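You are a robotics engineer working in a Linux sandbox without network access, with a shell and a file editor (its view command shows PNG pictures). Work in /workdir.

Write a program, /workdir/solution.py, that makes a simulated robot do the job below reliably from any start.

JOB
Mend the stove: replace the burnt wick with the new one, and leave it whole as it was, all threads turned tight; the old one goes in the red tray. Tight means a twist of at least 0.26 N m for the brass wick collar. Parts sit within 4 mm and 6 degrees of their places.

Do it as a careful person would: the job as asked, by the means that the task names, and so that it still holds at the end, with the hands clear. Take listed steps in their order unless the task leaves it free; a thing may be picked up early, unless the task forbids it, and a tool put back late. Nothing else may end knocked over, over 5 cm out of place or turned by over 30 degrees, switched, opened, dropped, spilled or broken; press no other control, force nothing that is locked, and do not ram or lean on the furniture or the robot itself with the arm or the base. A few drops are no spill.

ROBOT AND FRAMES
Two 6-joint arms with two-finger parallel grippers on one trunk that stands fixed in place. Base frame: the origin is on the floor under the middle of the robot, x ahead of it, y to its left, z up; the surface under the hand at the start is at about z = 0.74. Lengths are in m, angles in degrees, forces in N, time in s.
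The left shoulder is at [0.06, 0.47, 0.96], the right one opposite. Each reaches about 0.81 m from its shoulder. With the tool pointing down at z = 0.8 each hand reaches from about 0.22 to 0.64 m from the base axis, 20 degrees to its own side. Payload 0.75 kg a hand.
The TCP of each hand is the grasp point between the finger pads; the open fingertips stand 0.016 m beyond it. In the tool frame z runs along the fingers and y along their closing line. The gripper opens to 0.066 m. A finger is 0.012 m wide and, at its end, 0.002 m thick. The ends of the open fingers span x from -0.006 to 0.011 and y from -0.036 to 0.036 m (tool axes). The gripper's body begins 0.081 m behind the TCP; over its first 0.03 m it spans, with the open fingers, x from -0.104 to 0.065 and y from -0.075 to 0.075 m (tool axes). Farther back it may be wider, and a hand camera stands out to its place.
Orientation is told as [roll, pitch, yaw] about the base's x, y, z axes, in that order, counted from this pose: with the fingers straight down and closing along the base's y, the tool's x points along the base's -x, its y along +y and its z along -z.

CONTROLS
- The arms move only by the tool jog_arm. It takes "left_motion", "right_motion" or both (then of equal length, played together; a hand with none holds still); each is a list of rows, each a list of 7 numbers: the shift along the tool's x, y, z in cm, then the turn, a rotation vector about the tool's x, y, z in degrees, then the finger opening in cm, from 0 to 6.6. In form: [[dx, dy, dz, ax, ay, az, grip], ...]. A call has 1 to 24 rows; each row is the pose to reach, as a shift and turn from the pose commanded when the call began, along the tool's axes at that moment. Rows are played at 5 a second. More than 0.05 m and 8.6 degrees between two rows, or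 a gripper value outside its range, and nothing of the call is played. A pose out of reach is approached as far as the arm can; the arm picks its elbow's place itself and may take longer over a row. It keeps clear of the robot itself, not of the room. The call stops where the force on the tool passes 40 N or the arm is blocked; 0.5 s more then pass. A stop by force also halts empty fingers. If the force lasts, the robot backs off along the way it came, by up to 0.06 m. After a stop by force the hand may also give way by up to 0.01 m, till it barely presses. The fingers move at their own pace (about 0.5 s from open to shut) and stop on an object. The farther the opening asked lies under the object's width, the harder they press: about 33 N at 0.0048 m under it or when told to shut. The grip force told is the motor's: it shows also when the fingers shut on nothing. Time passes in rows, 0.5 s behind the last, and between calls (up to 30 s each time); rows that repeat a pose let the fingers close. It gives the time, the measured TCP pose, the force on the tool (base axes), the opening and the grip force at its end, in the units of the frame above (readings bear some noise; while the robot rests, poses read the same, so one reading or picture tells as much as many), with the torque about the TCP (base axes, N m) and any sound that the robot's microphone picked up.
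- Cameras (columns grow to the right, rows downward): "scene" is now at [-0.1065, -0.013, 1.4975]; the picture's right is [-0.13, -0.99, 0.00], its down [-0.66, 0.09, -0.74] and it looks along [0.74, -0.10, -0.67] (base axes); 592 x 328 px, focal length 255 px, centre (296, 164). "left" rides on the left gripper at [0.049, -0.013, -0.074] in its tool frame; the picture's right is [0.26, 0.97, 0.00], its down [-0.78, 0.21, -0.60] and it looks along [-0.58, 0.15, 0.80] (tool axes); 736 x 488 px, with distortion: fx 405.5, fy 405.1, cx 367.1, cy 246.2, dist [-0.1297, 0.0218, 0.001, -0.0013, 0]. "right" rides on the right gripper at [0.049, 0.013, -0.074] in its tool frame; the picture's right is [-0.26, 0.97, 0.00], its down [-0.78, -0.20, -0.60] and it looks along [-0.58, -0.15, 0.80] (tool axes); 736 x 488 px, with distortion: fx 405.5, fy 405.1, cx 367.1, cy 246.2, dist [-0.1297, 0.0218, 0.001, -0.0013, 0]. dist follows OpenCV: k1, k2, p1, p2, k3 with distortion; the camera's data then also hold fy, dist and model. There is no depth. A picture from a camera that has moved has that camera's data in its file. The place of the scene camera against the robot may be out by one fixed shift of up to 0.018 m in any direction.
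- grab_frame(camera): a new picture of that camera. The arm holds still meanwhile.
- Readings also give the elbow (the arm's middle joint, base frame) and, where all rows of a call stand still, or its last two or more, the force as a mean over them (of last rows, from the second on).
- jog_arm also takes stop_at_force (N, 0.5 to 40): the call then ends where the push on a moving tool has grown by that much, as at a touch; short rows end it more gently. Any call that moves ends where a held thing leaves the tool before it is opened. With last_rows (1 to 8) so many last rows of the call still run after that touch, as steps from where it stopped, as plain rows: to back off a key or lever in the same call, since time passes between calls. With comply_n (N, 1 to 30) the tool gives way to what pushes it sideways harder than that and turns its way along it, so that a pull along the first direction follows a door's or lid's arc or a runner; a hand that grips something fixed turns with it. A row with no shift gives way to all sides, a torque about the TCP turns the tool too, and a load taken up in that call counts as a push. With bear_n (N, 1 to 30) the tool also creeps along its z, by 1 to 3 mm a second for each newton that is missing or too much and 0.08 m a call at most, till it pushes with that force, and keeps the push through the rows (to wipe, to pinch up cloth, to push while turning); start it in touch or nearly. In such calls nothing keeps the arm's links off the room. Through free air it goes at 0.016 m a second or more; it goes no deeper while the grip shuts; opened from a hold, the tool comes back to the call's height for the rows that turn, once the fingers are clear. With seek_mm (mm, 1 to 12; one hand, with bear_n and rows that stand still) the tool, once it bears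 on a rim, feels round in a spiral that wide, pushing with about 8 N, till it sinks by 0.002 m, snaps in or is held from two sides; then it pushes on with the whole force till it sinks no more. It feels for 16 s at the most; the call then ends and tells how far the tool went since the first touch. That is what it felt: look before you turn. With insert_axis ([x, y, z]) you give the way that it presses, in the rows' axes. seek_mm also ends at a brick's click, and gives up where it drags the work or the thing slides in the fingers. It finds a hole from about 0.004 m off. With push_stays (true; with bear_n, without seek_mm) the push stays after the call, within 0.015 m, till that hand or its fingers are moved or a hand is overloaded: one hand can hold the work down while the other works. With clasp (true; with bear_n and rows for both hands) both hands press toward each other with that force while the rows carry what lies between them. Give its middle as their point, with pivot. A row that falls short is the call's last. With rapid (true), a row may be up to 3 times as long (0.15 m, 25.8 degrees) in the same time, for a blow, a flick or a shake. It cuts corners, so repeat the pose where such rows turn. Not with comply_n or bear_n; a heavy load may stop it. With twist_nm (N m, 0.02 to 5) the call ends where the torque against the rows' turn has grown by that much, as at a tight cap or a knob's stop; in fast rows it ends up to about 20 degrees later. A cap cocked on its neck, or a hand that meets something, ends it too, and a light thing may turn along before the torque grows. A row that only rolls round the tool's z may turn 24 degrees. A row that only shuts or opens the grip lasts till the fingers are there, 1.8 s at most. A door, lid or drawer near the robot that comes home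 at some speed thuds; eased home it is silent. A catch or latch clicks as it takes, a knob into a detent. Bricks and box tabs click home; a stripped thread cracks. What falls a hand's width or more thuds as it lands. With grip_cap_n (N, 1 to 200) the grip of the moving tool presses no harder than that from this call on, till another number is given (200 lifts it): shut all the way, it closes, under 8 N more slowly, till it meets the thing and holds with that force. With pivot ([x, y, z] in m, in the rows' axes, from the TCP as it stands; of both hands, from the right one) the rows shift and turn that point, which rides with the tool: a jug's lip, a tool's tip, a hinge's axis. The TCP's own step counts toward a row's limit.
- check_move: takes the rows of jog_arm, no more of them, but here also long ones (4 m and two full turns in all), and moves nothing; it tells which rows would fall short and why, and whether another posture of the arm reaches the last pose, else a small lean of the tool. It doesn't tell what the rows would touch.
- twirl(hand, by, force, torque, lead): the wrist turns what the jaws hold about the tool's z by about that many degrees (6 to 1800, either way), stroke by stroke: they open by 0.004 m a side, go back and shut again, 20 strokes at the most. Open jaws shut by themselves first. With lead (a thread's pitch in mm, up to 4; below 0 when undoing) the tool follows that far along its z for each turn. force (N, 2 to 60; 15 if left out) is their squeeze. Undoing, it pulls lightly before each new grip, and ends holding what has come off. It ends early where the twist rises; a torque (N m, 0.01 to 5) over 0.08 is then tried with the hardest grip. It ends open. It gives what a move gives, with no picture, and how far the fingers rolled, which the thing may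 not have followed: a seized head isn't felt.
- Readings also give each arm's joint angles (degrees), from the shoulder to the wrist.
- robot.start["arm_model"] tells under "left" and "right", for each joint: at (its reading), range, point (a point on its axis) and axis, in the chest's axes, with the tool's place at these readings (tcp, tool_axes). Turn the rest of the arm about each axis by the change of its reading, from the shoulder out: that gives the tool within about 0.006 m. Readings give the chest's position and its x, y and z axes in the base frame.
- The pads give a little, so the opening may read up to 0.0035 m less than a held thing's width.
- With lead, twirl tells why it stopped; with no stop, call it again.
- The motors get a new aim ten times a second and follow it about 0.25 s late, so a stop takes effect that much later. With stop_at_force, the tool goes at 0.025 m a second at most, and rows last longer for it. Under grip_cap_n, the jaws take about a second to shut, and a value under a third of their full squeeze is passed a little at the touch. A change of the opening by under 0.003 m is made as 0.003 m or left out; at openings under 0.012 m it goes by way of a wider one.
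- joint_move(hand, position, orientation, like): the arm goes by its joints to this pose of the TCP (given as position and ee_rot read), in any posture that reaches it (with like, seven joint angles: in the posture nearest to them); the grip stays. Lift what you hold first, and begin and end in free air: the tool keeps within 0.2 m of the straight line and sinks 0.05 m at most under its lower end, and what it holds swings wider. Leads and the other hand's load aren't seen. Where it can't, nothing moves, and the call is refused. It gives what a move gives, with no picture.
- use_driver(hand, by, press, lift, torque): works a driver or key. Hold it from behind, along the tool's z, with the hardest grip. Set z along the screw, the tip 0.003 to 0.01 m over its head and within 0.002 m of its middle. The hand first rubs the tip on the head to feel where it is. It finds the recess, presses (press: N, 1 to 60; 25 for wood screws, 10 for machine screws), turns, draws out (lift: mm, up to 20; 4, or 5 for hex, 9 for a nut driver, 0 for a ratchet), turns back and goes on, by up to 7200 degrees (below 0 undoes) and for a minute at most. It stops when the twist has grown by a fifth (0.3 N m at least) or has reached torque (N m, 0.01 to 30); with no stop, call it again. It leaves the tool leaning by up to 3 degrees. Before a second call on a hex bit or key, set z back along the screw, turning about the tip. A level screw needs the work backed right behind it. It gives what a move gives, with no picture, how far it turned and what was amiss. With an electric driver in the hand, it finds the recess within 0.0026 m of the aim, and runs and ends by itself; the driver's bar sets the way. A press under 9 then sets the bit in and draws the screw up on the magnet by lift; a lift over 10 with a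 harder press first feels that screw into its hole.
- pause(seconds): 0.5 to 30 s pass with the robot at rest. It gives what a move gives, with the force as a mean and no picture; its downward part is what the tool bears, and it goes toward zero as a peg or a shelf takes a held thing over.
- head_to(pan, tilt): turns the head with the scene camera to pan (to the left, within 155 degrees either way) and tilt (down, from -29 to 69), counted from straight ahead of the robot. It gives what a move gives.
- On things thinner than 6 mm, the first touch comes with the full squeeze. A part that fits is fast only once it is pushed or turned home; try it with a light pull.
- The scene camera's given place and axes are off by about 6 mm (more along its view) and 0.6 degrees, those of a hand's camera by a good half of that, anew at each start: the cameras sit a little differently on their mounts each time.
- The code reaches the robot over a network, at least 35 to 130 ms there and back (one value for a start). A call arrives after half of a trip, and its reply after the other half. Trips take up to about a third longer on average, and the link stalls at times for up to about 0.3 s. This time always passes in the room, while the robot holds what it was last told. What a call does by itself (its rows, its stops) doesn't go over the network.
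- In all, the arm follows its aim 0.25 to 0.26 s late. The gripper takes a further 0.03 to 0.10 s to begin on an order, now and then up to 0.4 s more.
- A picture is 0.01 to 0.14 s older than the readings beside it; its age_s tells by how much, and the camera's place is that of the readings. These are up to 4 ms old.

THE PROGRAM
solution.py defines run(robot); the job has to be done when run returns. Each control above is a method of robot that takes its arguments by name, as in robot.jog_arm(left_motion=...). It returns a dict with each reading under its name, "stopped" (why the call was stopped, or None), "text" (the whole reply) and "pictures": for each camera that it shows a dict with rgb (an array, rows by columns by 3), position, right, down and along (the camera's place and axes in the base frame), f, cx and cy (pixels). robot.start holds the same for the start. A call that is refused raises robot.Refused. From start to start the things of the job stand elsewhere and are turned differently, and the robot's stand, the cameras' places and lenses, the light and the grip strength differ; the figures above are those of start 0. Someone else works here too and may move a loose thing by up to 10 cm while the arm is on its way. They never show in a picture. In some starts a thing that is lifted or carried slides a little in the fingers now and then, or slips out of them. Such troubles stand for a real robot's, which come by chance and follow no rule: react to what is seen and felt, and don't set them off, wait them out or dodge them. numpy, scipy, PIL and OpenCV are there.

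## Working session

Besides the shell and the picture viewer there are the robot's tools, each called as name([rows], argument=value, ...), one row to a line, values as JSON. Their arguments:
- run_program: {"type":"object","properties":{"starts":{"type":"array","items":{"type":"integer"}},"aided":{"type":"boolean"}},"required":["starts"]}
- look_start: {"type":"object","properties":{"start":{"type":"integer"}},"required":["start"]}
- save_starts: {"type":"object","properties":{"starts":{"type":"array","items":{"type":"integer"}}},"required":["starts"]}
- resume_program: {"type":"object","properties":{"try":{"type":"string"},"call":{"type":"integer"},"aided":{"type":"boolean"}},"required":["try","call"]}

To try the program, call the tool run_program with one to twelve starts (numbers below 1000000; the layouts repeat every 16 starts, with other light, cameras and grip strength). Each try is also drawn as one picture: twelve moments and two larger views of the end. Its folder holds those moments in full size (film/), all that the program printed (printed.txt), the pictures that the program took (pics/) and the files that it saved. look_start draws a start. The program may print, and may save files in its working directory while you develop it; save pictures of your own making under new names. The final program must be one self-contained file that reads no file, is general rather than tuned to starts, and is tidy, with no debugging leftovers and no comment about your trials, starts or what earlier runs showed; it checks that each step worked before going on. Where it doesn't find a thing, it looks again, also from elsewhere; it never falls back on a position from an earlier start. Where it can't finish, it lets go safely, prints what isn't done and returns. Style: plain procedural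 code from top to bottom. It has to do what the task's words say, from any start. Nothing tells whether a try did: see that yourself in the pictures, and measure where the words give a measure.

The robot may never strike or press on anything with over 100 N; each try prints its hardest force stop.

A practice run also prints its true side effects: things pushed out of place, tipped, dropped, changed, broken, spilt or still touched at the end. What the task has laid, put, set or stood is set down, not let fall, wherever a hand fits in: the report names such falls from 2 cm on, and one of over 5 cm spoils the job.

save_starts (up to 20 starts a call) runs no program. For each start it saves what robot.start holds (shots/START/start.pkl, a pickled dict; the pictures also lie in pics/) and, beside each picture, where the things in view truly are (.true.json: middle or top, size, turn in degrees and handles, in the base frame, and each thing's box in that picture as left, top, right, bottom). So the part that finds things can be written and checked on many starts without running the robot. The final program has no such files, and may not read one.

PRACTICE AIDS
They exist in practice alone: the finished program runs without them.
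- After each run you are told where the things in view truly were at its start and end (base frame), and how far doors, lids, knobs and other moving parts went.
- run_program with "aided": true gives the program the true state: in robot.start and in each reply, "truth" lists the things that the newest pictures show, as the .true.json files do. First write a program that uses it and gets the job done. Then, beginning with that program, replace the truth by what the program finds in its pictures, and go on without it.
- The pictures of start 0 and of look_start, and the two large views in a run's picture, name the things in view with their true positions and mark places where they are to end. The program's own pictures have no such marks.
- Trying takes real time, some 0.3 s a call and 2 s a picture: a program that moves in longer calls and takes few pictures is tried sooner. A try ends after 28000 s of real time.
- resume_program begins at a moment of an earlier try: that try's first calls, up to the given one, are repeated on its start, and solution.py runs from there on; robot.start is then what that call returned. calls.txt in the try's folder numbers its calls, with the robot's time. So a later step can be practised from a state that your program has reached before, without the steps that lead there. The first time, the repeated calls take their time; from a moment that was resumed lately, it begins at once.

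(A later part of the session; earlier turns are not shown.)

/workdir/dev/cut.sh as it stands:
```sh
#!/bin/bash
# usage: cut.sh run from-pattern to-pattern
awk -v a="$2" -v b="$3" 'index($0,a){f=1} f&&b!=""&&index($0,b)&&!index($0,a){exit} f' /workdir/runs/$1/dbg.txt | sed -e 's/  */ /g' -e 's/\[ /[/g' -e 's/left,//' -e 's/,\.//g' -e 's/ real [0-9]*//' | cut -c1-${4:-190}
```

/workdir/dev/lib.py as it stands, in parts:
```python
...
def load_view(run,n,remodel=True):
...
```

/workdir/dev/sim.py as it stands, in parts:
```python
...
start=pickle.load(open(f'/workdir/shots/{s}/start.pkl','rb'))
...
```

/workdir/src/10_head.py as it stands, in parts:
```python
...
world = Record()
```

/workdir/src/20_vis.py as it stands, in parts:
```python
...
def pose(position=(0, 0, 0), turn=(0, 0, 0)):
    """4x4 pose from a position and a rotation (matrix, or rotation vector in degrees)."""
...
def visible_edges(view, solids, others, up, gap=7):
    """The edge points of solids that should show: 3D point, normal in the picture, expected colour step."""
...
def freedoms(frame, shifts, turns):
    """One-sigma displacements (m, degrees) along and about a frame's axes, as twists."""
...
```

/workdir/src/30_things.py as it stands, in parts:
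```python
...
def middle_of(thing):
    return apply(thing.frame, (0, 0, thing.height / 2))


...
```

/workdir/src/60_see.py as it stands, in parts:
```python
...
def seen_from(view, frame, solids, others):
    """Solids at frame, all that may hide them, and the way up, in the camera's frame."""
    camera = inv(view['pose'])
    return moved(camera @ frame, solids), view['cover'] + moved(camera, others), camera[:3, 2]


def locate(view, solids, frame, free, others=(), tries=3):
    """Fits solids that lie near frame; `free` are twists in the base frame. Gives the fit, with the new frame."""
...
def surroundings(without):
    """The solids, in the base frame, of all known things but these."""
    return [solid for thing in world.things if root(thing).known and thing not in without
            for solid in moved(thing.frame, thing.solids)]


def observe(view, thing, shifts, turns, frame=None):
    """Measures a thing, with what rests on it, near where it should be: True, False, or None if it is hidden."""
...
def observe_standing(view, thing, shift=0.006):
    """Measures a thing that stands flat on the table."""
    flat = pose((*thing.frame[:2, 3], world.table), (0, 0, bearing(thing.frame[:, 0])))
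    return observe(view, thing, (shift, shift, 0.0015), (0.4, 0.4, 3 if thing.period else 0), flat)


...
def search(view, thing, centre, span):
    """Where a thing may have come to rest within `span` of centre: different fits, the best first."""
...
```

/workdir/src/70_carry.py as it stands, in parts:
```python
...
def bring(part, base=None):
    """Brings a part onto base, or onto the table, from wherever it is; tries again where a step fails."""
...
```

```bash
cd /workdir && bash dev/cut.sh 023_start12 'note_found(wick collar' 'zzzz' 230 | sed -n 1,44p
```

```text
 note_found(wick collar) -> fallen True on None truth d=[1. 4. 1.] tilt 0 yaw 48.0
 inspect(wick collar,0.16,0.32) -> True
 plan_pick(wick collar,table) -> left top lean 0 world lean 0 q [32. 57. 38. 4. 86. 56.] cpu 38
 pick_up(wick collar,hold) [call 189 t 413]
 travel(.) -> calls 1 p=[541.4 141.7 893.3] err=[-4.5 -7.2 -1.5] 1.1deg F=[6.1, -3.1, 0.8] Tz=-0.05 gap=66.0 q6=55.4
 look 34 left call 191
 observe(.,wick collar) -> True sh 0.82 n 167 moved [0.1 -0.1 -0.2] [-0.5 0. 0. ] at [543.1 147.6 810.6] tilt 0.3 yaw -90.6 truth d=[1. 4. 1.] tilt 0 yaw 48.0
 come_in(.) [call 191 t 419]
 move(.) -> calls 1 p=[541.5 142.8 887.3] err=[-4.4 -6.5 2.7] 0.8deg F=[-8.4, 5.4, -0.6] Tz=0.01 gap=66.0 q6=55.5
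 settle(0.002) -> calls 1 p=[545.3 148.8 881.9] err=[-0.7 -0.4 -2.7] 0.3deg F=[-6.7, 3.9, -1.1] Tz=-0.02 gap=66.0 q6=55.5
 move(.) -> calls 1 p=[546.6 147.5 847.4] err=[0.7 -1.6 -5.2] 0.2deg F=[6.5, -4.0, 0.6] Tz=0.02 gap=66.0 q6=55.5
 settle(0.0012) -> calls 2 p=[545.4 148.7 851.8] err=[-0.5 -0.5 -0.8] 0.1deg F=[-0.4, 0.7, -0.5] Tz=0.0 gap=66.0 q6=55.5
 set_fingers(0.0,200.0) -> calls 1 p=[545.1 148.4 852.1] err=[-0.8 -0.7 -0.5] 0.3deg F=[-6.9, 4.6, -1.9] Tz=0.05 gap=46.9 q6=55.5
 lift_off(left) [call 197 t 431]
 move(.,{'step': 0.007}) -> calls 1 p=[537.6 155.4 875.5] err=[-7.1 5.4 -50.6] 5.6deg F=[10.3, -5.7, -16.1] Tz=-0.02 gap=46.9 q6=55.6
 # 199 jog_arm stopped: stopped in row 4 (left hand): the arm was blocked; the commanded pose is now the measured one {}
 settle(0.004) -> calls 2 p=[537.2 154. 872.8] err=[0. 0. 0.] 0.0deg F=[-3.5, 1.5, -9.9] Tz=0.03 gap=46.9 q6=55.6
 set_down(.) [call 200 t 438]
 # 201 jog_arm stopped: stopped in row 5 (left hand): the force on the tool passed its limit at 40 N (the readings are from after the stop); the commanded pose is now the measured one {}
 !! travel(.) the left arm was stopped on its way
 set_down(.) [call 202 t 441]
 # 203 jog_arm stopped: stopped in row 6 (left hand): the force on the tool passed its limit at 40 N (the readings are from after the stop); the commanded pose is now the measured one {}
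 !! travel(.) the left arm was stopped on its way
 set_down(.) [call 204 t 444]
 # 205 jog_arm stopped: stopped in row 6 (left hand): the force on the tool passed its limit at 40 N (the readings are from after the stop); the commanded pose is now the measured one {}
 !! travel(.) the left arm was stopped on its way
 put_aside(left) [call 206 t 448]
 set_down(.) [call 206 t 448]
 # 207 jog_arm stopped: stopped in row 17 (left hand): the force on the tool passed its limit at 46 N (the readings are from after the stop); the commanded pose is now the measured one {}
 !! travel(.) the left arm was stopped on its way
 set_down(.) [call 208 t 454]
 # 209 jog_arm stopped: stopped in row 7 (left hand): the force on the tool passed its limit at 47 N (the readings are from after the stop); the commanded pose is now the measured one {}
 !! travel(.) the left arm was stopped on its way
 set_down(.) [call 210 t 458]
 # 211 jog_arm stopped: stopped in row 7 (left hand): the force on the tool passed its limit at 48 N (the readings are from after the stop); the commanded pose is now the measured one {}
 !! travel(.) the left arm was stopped on its way
 put_aside(left) [call 212 t 461]
 set_down(.) [call 212 t 461]
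 # 213 jog_arm stopped: stopped in row 6 (left hand): the force on the tool passed its limit at 46 N (the readings are from after the stop); the commanded pose is now the measured one {}
 !! travel(.) the left arm was stopped on its way
 set_down(.) [call 214 t 465]
 # 215 jog_arm stopped: stopped in row 6 (left hand): the force on the tool passed its limit at 46 N (the readings are from after the stop); the commanded pose is now the measured one {}
 !! travel(.) the left arm was stopped on its way
 set_down(.) [call 216 t 468]
```

```bash
cd /workdir && python3 - <<'E'
import re,glob,numpy as np
rows=[]
for f in glob.glob('runs/023_*/dbg.txt'):
    if 'start12' in f: continue
    for l in open(f):
        m=re.search(r'settle\(\w+,([\d.]+)\) ->\s+calls (\d+).*err=\[(.*?)\] ([\d.]+)deg',l)
        if m: rows.append((float(m[1]),int(m[2]),*map(float,m[3].split()),float(m[4])))
R=np.array(rows)
for w in np.unique(R[:,0]):
    r=R[R[:,0]==w];xy=np.hypot(r[:,2],r[:,3]);z=np.abs(r[:,4])
    print(w,len(r),'calls',np.bincount(r[:,1].astype(int)),'xy pct',np.percentile(xy,[50,90,99,100]).round(1),'z',np.percentile(z,[50,90,99,100]).round(1))
E
grep -h -c . runs/023_*/dbg.txt | head -3; grep -h 'END' runs/023_*/dbg.txt
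```

```text
0.0008 73 calls [ 1  6  3 12 51] xy pct [0.8 1.8 2.9 3.3] z [0.7 1.9 3.9 4.8]
0.001 108 calls [14 25 17 16 36] xy pct [0.6 1.2 2.4 2.5] z [0.6 1.4 3.5 5.3]
0.0012 158 calls [55 42 26 16 19] xy pct [0.6 1.  1.2 1.9] z [0.6 1.4 1.7 1.8]
0.002 233 calls [119  68  37   7   2] xy pct [0.9 1.6 1.9 2.4] z [0.8 2.2 2.8 3.1]
0.004 146 calls [86 60] xy pct [1.1 2.3 3.1 3.6] z [1.6 4.2 5.5 6. ]
689
815
430
END calls 411 t 833.2 real 1107 cpu 52
END calls 515 t 1042.7 real 1425 cpu 64
END calls 264 t 553.3 real 815 cpu 41
END calls 415 t 861.7 real 1153 cpu 51
END calls 430 t 894.9 real 1267 cpu 51
END calls 510 t 1025.8 real 1376 cpu 70
END calls 527 t 1144.7 real 1496 cpu 70
END calls 424 t 887.0 real 1170 cpu 64
END calls 425 t 885.6 real 1186 cpu 55
END calls 23 t 62.8 real 97 cpu 19
END calls 421 t 855.8 real 1139 cpu 52
END calls 443 t 908.3 real 1208 cpu 65
```

```bash
cd /workdir && cat dev/lib.py; cat dev/t56.py
```

```text
import glob,pickle,time,sys,json
for _f in sorted(glob.glob('/workdir/src/[1-8]*.py')): exec(compile(open(_f).read(),_f,'exec'))
np.set_printoptions(precision=4,suppress=True,linewidth=170)
def overlay(view,solids,frame=np.eye(4),others=(),img=None,scale=1,col=(255,0,255),gamma=0.7,gap=4):
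    if img is None: img=cv2.resize((255*(view['rgb']/255)**gamma).astype('uint8'),None,fx=scale,fy=scale,interpolation=cv2.INTER_CUBIC)
    if solids:
        pts,n,st=visible_edges(view,*seen_from(view,frame,solids,list(others)),gap)
        for u in project(view,pts): cv2.circle(img,tuple(np.round(((u+0.5)*scale-0.5)*16).astype(int)),12,col,-1,cv2.LINE_AA,4)
    return img
def sheet(imgs,out='/workdir/pics/m.png',cols=2):
    h=max(i.shape[0] for i in imgs);w=max(i.shape[1] for i in imgs);rows=(len(imgs)+cols-1)//cols
    W=np.zeros((h*rows,w*cols,3),'uint8')
    for k,i in enumerate(imgs): W[(k//cols)*h:(k//cols)*h+i.shape[0],(k%cols)*w:(k%cols)*w+i.shape[1]]=i
    cv2.imwrite(out,W[...,::-1])
def fmt(T): return f"{(T[:3,3]*1000).round(1)} {turn_of(T).round(1)}"
import io,types
class _U(pickle.Unpickler):
    def find_class(s,m,n): return Record if n=='Record' else super().find_class(m,n)
def load_view(run,n,remodel=True):
    d=pickle.load(open(f'/workdir/runs/{run}/v/{n:03d}.pkl','rb'))
    describe_things();fresh={t.name:t for t in world.things}
    vars(world).update(_U(io.BytesIO(d['world'])).load())
    if remodel:
        for t in world.things:
            for k in('solids','points','period','top','foot'):
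                if hasattr(fresh[t.name],k) and (k in('solids','points','period') or not hasattr(t,k)): setattr(t,k,getattr(fresh[t.name],k))
        for a in world.arms.values():
            if hasattr(a,'chain'): a.links=a.chain
    v=prepare(d['pic']);v.update(pose=d['pose'],cover=d['cover'],truth=d['truth'],hand=d['hand'],call=d['call']);return v
import sys,re,glob,collections
D=collections.defaultdict(list)
for f in sum([glob.glob(f'/workdir/runs/{r}*/dbg.txt') for r in sys.argv[1:]],[]):
    for l in open(f):
        m=re.search(r'observe\(\.,([a-z ]+?)[,)].*-> (True|False) sh ([\d.]+)',l)
        if m:
            t=re.search(r'truth d=\[(.*?)\]',l);d=[float(x) for x in t.group(1).split()] if t else [0,0,0]
            if m.group(1)=='tank': d=[d[0]-11.5,d[1],d[2]+27.5]
            D[m.group(1),max(abs(x) for x in d)<9].append(float(m.group(3)))
for k,v in sorted(D.items()): v.sort();print(k,len(v),v[:8],'...',v[-3:])
```

```bash
cd /workdir && export OMP_NUM_THREADS=1 OPENBLAS_NUM_THREADS=1 && cat > dev/t57.py <<'E'
exec(open('/workdir/dev/lib.py').read())
import re
pairs=[('collar','new_wick','wick collar,tank'),('cone','spreader','burner cone,tank'),('chimney','cone','chimney,tank'),('plate','chimney','top plate,chimney'),('rest','plate','pan rest,top plate')]
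for run in sys.argv[1:]:
    L=open(f'/workdir/runs/{run}/dbg.txt').read().split('\n');out=[]
    for a,b,key in pairs:
        i=next((k for k,l in enumerate(L) if l.startswith(f'bring({key}')),None)
        if i is None: continue
        j=next((k for k in range(i+1,len(L)) if L[k] and not L[k].startswith(' ')),len(L))
        looks=[int(m.group(1)) for l in L[i:j] for m in [re.search(r'look (\d+) ',l)] if m]
        v=load_view(run,looks[-1]);under=getattr(world,b);part=getattr(world,a)
        observe_standing(v,world.tank);observe(v,part,0.0015,1.8);part.on=world.tank
        others=surroundings([under]);n=len(visible_edges(v,*seen_from(v,under.frame,under.solids,others))[0])
        r=locate(v,under.solids,under.frame,freedoms(pose(middle_of(under)),0.0015,(1,1,2)),others)
        out.append(f"{b} n{n} sh {r['share']:.2f} d{norm(r['frame'][:3,3]-under.frame[:3,3])*1000:.1f}")
    print(run,' | '.join(out))
E
python3 dev/t57.py 023_start{4,5,6,8,9,10,11,13,14,15}
```

```text
023_start4 new_wick n120 sh 0.24 d3.5 | spreader n8 sh 0.00 d0.1 | cone n0 sh 0.00 d0.0 | chimney n53 sh 0.73 d1.2 | plate n126 sh 0.68 d0.0
023_start5 new_wick n125 sh 0.86 d0.4 | spreader n8 sh 0.00 d0.0 | cone n0 sh 0.00 d0.0 | chimney n52 sh 0.70 d1.2 | plate n123 sh 0.71 d0.2
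023_start6 new_wick n121 sh 0.87 d0.9 | spreader n5 sh 0.00 d0.0 | cone n0 sh 0.00 d0.0 | chimney n52 sh 0.61 d0.9 | plate n118 sh 0.66 d0.0
023_start8 new_wick n112 sh 0.84 d0.6 | spreader n7 sh 0.00 d0.0 | cone n0 sh 0.00 d0.0 | chimney n62 sh 0.69 d0.5 | plate n124 sh 0.70 d0.1
023_start9 new_wick n119 sh 0.88 d1.3 | spreader n7 sh 0.00 d0.0 | cone n0 sh 0.00 d0.0 | chimney n45 sh 0.58 d1.1 | plate n120 sh 0.64 d0.2
023_start10 new_wick n120 sh 0.92 d0.7 | spreader n6 sh 0.00 d0.0 | cone n0 sh 0.00 d0.0 | chimney n50 sh 0.78 d1.2 | plate n124 sh 0.67 d0.1
023_start11 new_wick n114 sh 0.87 d0.8 | spreader n9 sh 0.00 d0.0 | cone n0 sh 0.00 d0.0 | chimney n63 sh 0.69 d0.2 | plate n127 sh 0.72 d0.1
023_start13 new_wick n117 sh 0.84 d1.2 | spreader n0 sh 0.00 d0.0 | cone n0 sh 0.00 d0.0 | chimney n54 sh 0.79 d0.3 | plate n121 sh 0.67 d0.1
023_start14 new_wick n114 sh 0.94 d0.7 | spreader n3 sh 0.00 d0.0 | cone n0 sh 0.00 d0.0 | chimney n52 sh 0.62 d0.6 | plate n114 sh 0.62 d0.6
023_start15 new_wick n120 sh 0.86 d0.5 | spreader n1 sh 0.00 d0.0 | cone n0 sh 0.00 d0.0 | chimney n53 sh 0.65 d0.8 | plate n111 sh 0.65 d0.0
```

```bash
cd /workdir && python3 - <<'E'
import pickle,glob
f=sorted(glob.glob('shots/*/start.pkl'))[0]
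s=pickle.load(open(f,'rb'))
print(s['arm_model']['left']['range'])
E
bash dev/cut.sh 023_start7 'calibrate_mount' 'zzz' 220 | grep -e sight -e solve | head -20; cat dev/sim.py | head -70
```

```text
[[-175.0, 175.0], [-104.0, 70.0], [0.0, 0.0], [2.0, 178.0], [-175.0, 175.0], [-105.0, 126.0], [-175.0, 175.0]]
sight_stove(.,{'first': True}) -> sh 0.39 n 230 moved [-1.8 -0.5 8.9] [1.1 -0.9 0.2] at [581.4 270.8 739.8] tilt 0.4 yaw -90.0 truth d=[43. 20. -28.] tilt 0 yaw -90.0
solve_calibration(.,0.0) -> miss 0.37 off [0. -0.05 -0.05 -1.69 -1.86 0.02] shift [-8.6 -0.3 3.2] stove [558.6 252.2 737.2] [0. 0. -0.8] mount [-0. 0. -0.4] [-0.1 -0. -0. ]
sight_stove(.,{'first': False}) -> sh 0.64 n 368 moved [0. 0. 0.] [0. -0. 0.] at [558.6 252.2 737.2] tilt 0.0 yaw -90.8 truth d=[21. 1. -30.] tilt 0 yaw -90.0
solve_calibration(.,0.0) -> miss 1.72 off [0.01 0.68 0.15 -1.4 -2.33 0.34] shift [-9. 0.2 8.1] stove [556.4 251.8 738.8] [0. 0. -0.3] mount [0.1 0.2 0.2] [-0.2 -0.1 -0.1]
sight_stove(.,{'first': False}) -> sh 0.68 n 422 moved [-0. 0. 0.] [0. -0. 0.] at [556.4 251.8 738.8] tilt 0.0 yaw -90.3 truth d=[18. 1. -29.] tilt 0 yaw -90.0
solve_calibration(.,0.0) -> miss 2.27 off [0.01 -0.28 -0.05 -0.99 -0.72 1.23] shift [-3.7 -1.2 -2.5] stove [552.3 253.5 739.9] [0. 0. 0.8] mount [0.2 0. -1.3] [-0.2 0. -0.1]
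sight_stove(.,{'first': False}) -> sh 0.66 n 411 moved [-0. 0. 0.] [0. 0. 0.] at [552.3 253.5 739.9] tilt 0.0 yaw -89.2 truth d=[14. 2. -28.] tilt 0 yaw -90.0
solve_calibration(.,0.0) -> miss 2.18 off [0.01 -0.16 -0.09 -1.01 -0.79 1.26] shift [-4. -1.4 -2.2] stove [551.7 252.8 740.1] [0. 0. 0.8] mount [0.2 -0. -1.8] [-0.2 -0. -0.2]
sight_stove(.,{'first': False}) -> sh 0.67 n 341 moved [-0. 0. -0.] [0. -0. -0.] at [551.7 252.8 740.1] tilt 0.0 yaw -89.2 truth d=[14. 2. -27.] tilt 0 yaw -90.0
solve_calibration(.,0.0) -> miss 2.08 off [0.01 -0.08 -0.16 -1. -0.79 1.07] shift [-4.2 -1.5 -2.2] stove [551.3 251.9 740.2] [0. 0. 0.6] mount [0.2 -0.1 -2.3] [-0.1 -0. -0.2]
sight_stove(.,{'first': False}) -> sh 0.65 n 409 moved [0. 0. 0.] [0. -0. 0.] at [551.3 251.9 740.2] tilt 0.0 yaw -89.4 truth d=[13. 1. -27.] tilt 0 yaw -90.0
solve_calibration(.,0.0) -> miss 2.01 off [0.02 -0.13 -0.05 -0.97 -0.8 0.86] shift [-3.8 -1.3 -2. ] stove [550.7 251.7 740.2] [0. 0. 0.4] mount [0.1 -0.1 -2.1] [-0.2 -0.1 -0.1]
sight_stove(.,{'first': False}) -> sh 0.66 n 385 moved [-0. 0. -0.] [0. 0. -0.] at [550.7 251.7 740.2] tilt 0.0 yaw -89.6 truth d=[13. 1. -27.] tilt 0 yaw -90.0
solve_calibration(.,0.0) -> miss 1.92 off [0.02 -0.08 -0.02 -0.95 -0.89 0.88] shift [-3.8 -1.3 -1.6] stove [550.8 251.4 740.2] [0. 0. 0.4] mount [0.1 -0.1 -2.2] [-0.2 -0.1 -0.2]
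sight_stove(.,{'first': False}) -> sh 0.67 n 420 moved [-0. 0. 0.] [0. 0. 0.] at [550.8 251.4 740.2] tilt 0.0 yaw -89.6 truth d=[13. 0. -27.] tilt 0 yaw -90.0
solve_calibration(.,0.0) -> miss 1.86 off [0.02 -0.09 -0.01 -0.94 -0.88 0.84] shift [-3.8 -1.3 -1.6] stove [550.8 251.3 740.2] [0. 0. 0.4] mount [0.1 -0.2 -2.1] [-0.2 -0.1 -0.2]
"""Kinematic dry run: perfect arm, perception stubbed with the true places."""
import sys,pickle,os,glob,json,numpy as np
from scipy.spatial.transform import Rotation
s=int(sys.argv[1]);os.makedirs(f'/tmp/mock/{s}',exist_ok=True);os.chdir(f'/tmp/mock/{s}');os.system('rm -rf *.txt s v')
exec(compile(open('/workdir/solution.py').read(),'solution.py','exec'))
start=pickle.load(open(f'/workdir/shots/{s}/start.pkl','rb'))
T={x['name']:x for x in json.load(open(glob.glob(f'/workdir/shots/{s}/**/*scene*.true.json',recursive=True)[0]))['things']}
class Robot:
    class Refused(Exception): pass
    def __init__(s): s.start=start;s.t=0;s.gap={'left':0.066,'right':0.066};s.rows=0
    def __getattr__(s,k):
        def f(**kw):
            r=dict(stopped=None,text='',pictures=start['pictures'])
            for h,a in world.arms.items():
                rows=kw.get(h+'_motion');ang=a.aim.copy()
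                if rows:
                    s.t+=0.65+0.2*len(rows);R=np.array([[0]*7]+rows)
                    assert len(rows)<=24
                    for x,y in zip(R,R[1:]):
                        d=(Rotation.from_rotvec(x[3:6],degrees=True).inv()*Rotation.from_rotvec(y[3:6],degrees=True)).magnitude()*57.3
                        assert norm(x[:3]-y[:3])<5 and d<(24 if not y[:5].any() else 8.6),(x,y)
                    if not R[:,:5].any() and R[:,5].any(): ang[5]-=a.side*R[-1,5]
                    s.gap[h]=a.opening/100 if a.opening else DBG.width
                    if a.held and DBG.floor is not None and tool_at(a,ang)[2,3]<DBG.floor: ang=angles_for(a,raised(tool_at(a,ang),DBG.floor-tool_at(a,ang)[2,3]),ang)
                F=forward(a.links,ang)[0];q=np.zeros(7);q[a.links['real']]=ang
                r.update({h+'_position':F[:3,3],h+'_ee_rot':Rotation.from_matrix(F[:3,:3]@DOWN).as_euler('xyz',degrees=True),h+'_joint angles':q,h+'_finger_gap':s.gap[h],h+'_force':[0,0,0],h+'_ft_torque':[0,0,0.5*(a.push>11)]})
            r['time_s']=s.t
            if 'twist_nm' in kw and (kw['twist_nm']>0.2 or DBG.strokes>7): r['stopped']='twist'
            return r
        return f
DBG.floor=None;DBG.strokes=0
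def survey():
    for a in world.arms.values(): go_to_rest(a)
    for th,n in((world.tank,'stove chimney'),(world.tray,'stove scrap'),(world.new_wick,'new wick')):
        shift_pile(th,pose([*T[n].get('centre',T[n].get('top'))[:2],0.74]));th.known=True
def look(arm): DBG.n+=1;return dict(pose=tool(arm)@arm.mount)
def calibrate_mount(arm): look_at(arm,next(free_spots(0.1,[arm],(0.45,arm.side*0.3))).frame[:3,3],0.22)
def measure_turn(arm,part): look_at(arm,middle_of(part),0.27,lean=15)
def sight_stove(view,first): return world.tank.frame
def observe(*a): return True
def observe_held(*a): return True
_take=take
def take(arm,part,hold):
    DBG.width=hold.width;_take(arm,part,hold)
_gc=grip_collar
def grip_collar(arm,w):
    _gc(arm,w);DBG.strokes+=1;h=np.clip(collar_height()-np.sign(w)*0.0018,0,0.006)-collar_height();arm.grip=raised(arm.grip,-h)
_lower=lower
def lower(arm,goal,entry):
    DBG.floor=(goal@arm.grip)[2,3];r=_lower(arm,goal,entry);DBG.floor=None;return r
run(Robot());print(s,'t',round(DBG.t),'calls',DBG.calls,'looks',DBG.n,'cpu',round(time.process_time()),' '.join(l.split('(')[1].split(',')[0].split()[-1][:4]+':'+l.split('->')[1].split()[0][0]+l.split('->')[1].split()[3] for l in open('dbg.txt') if 'plan_pick' in l and '->' in l))
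```

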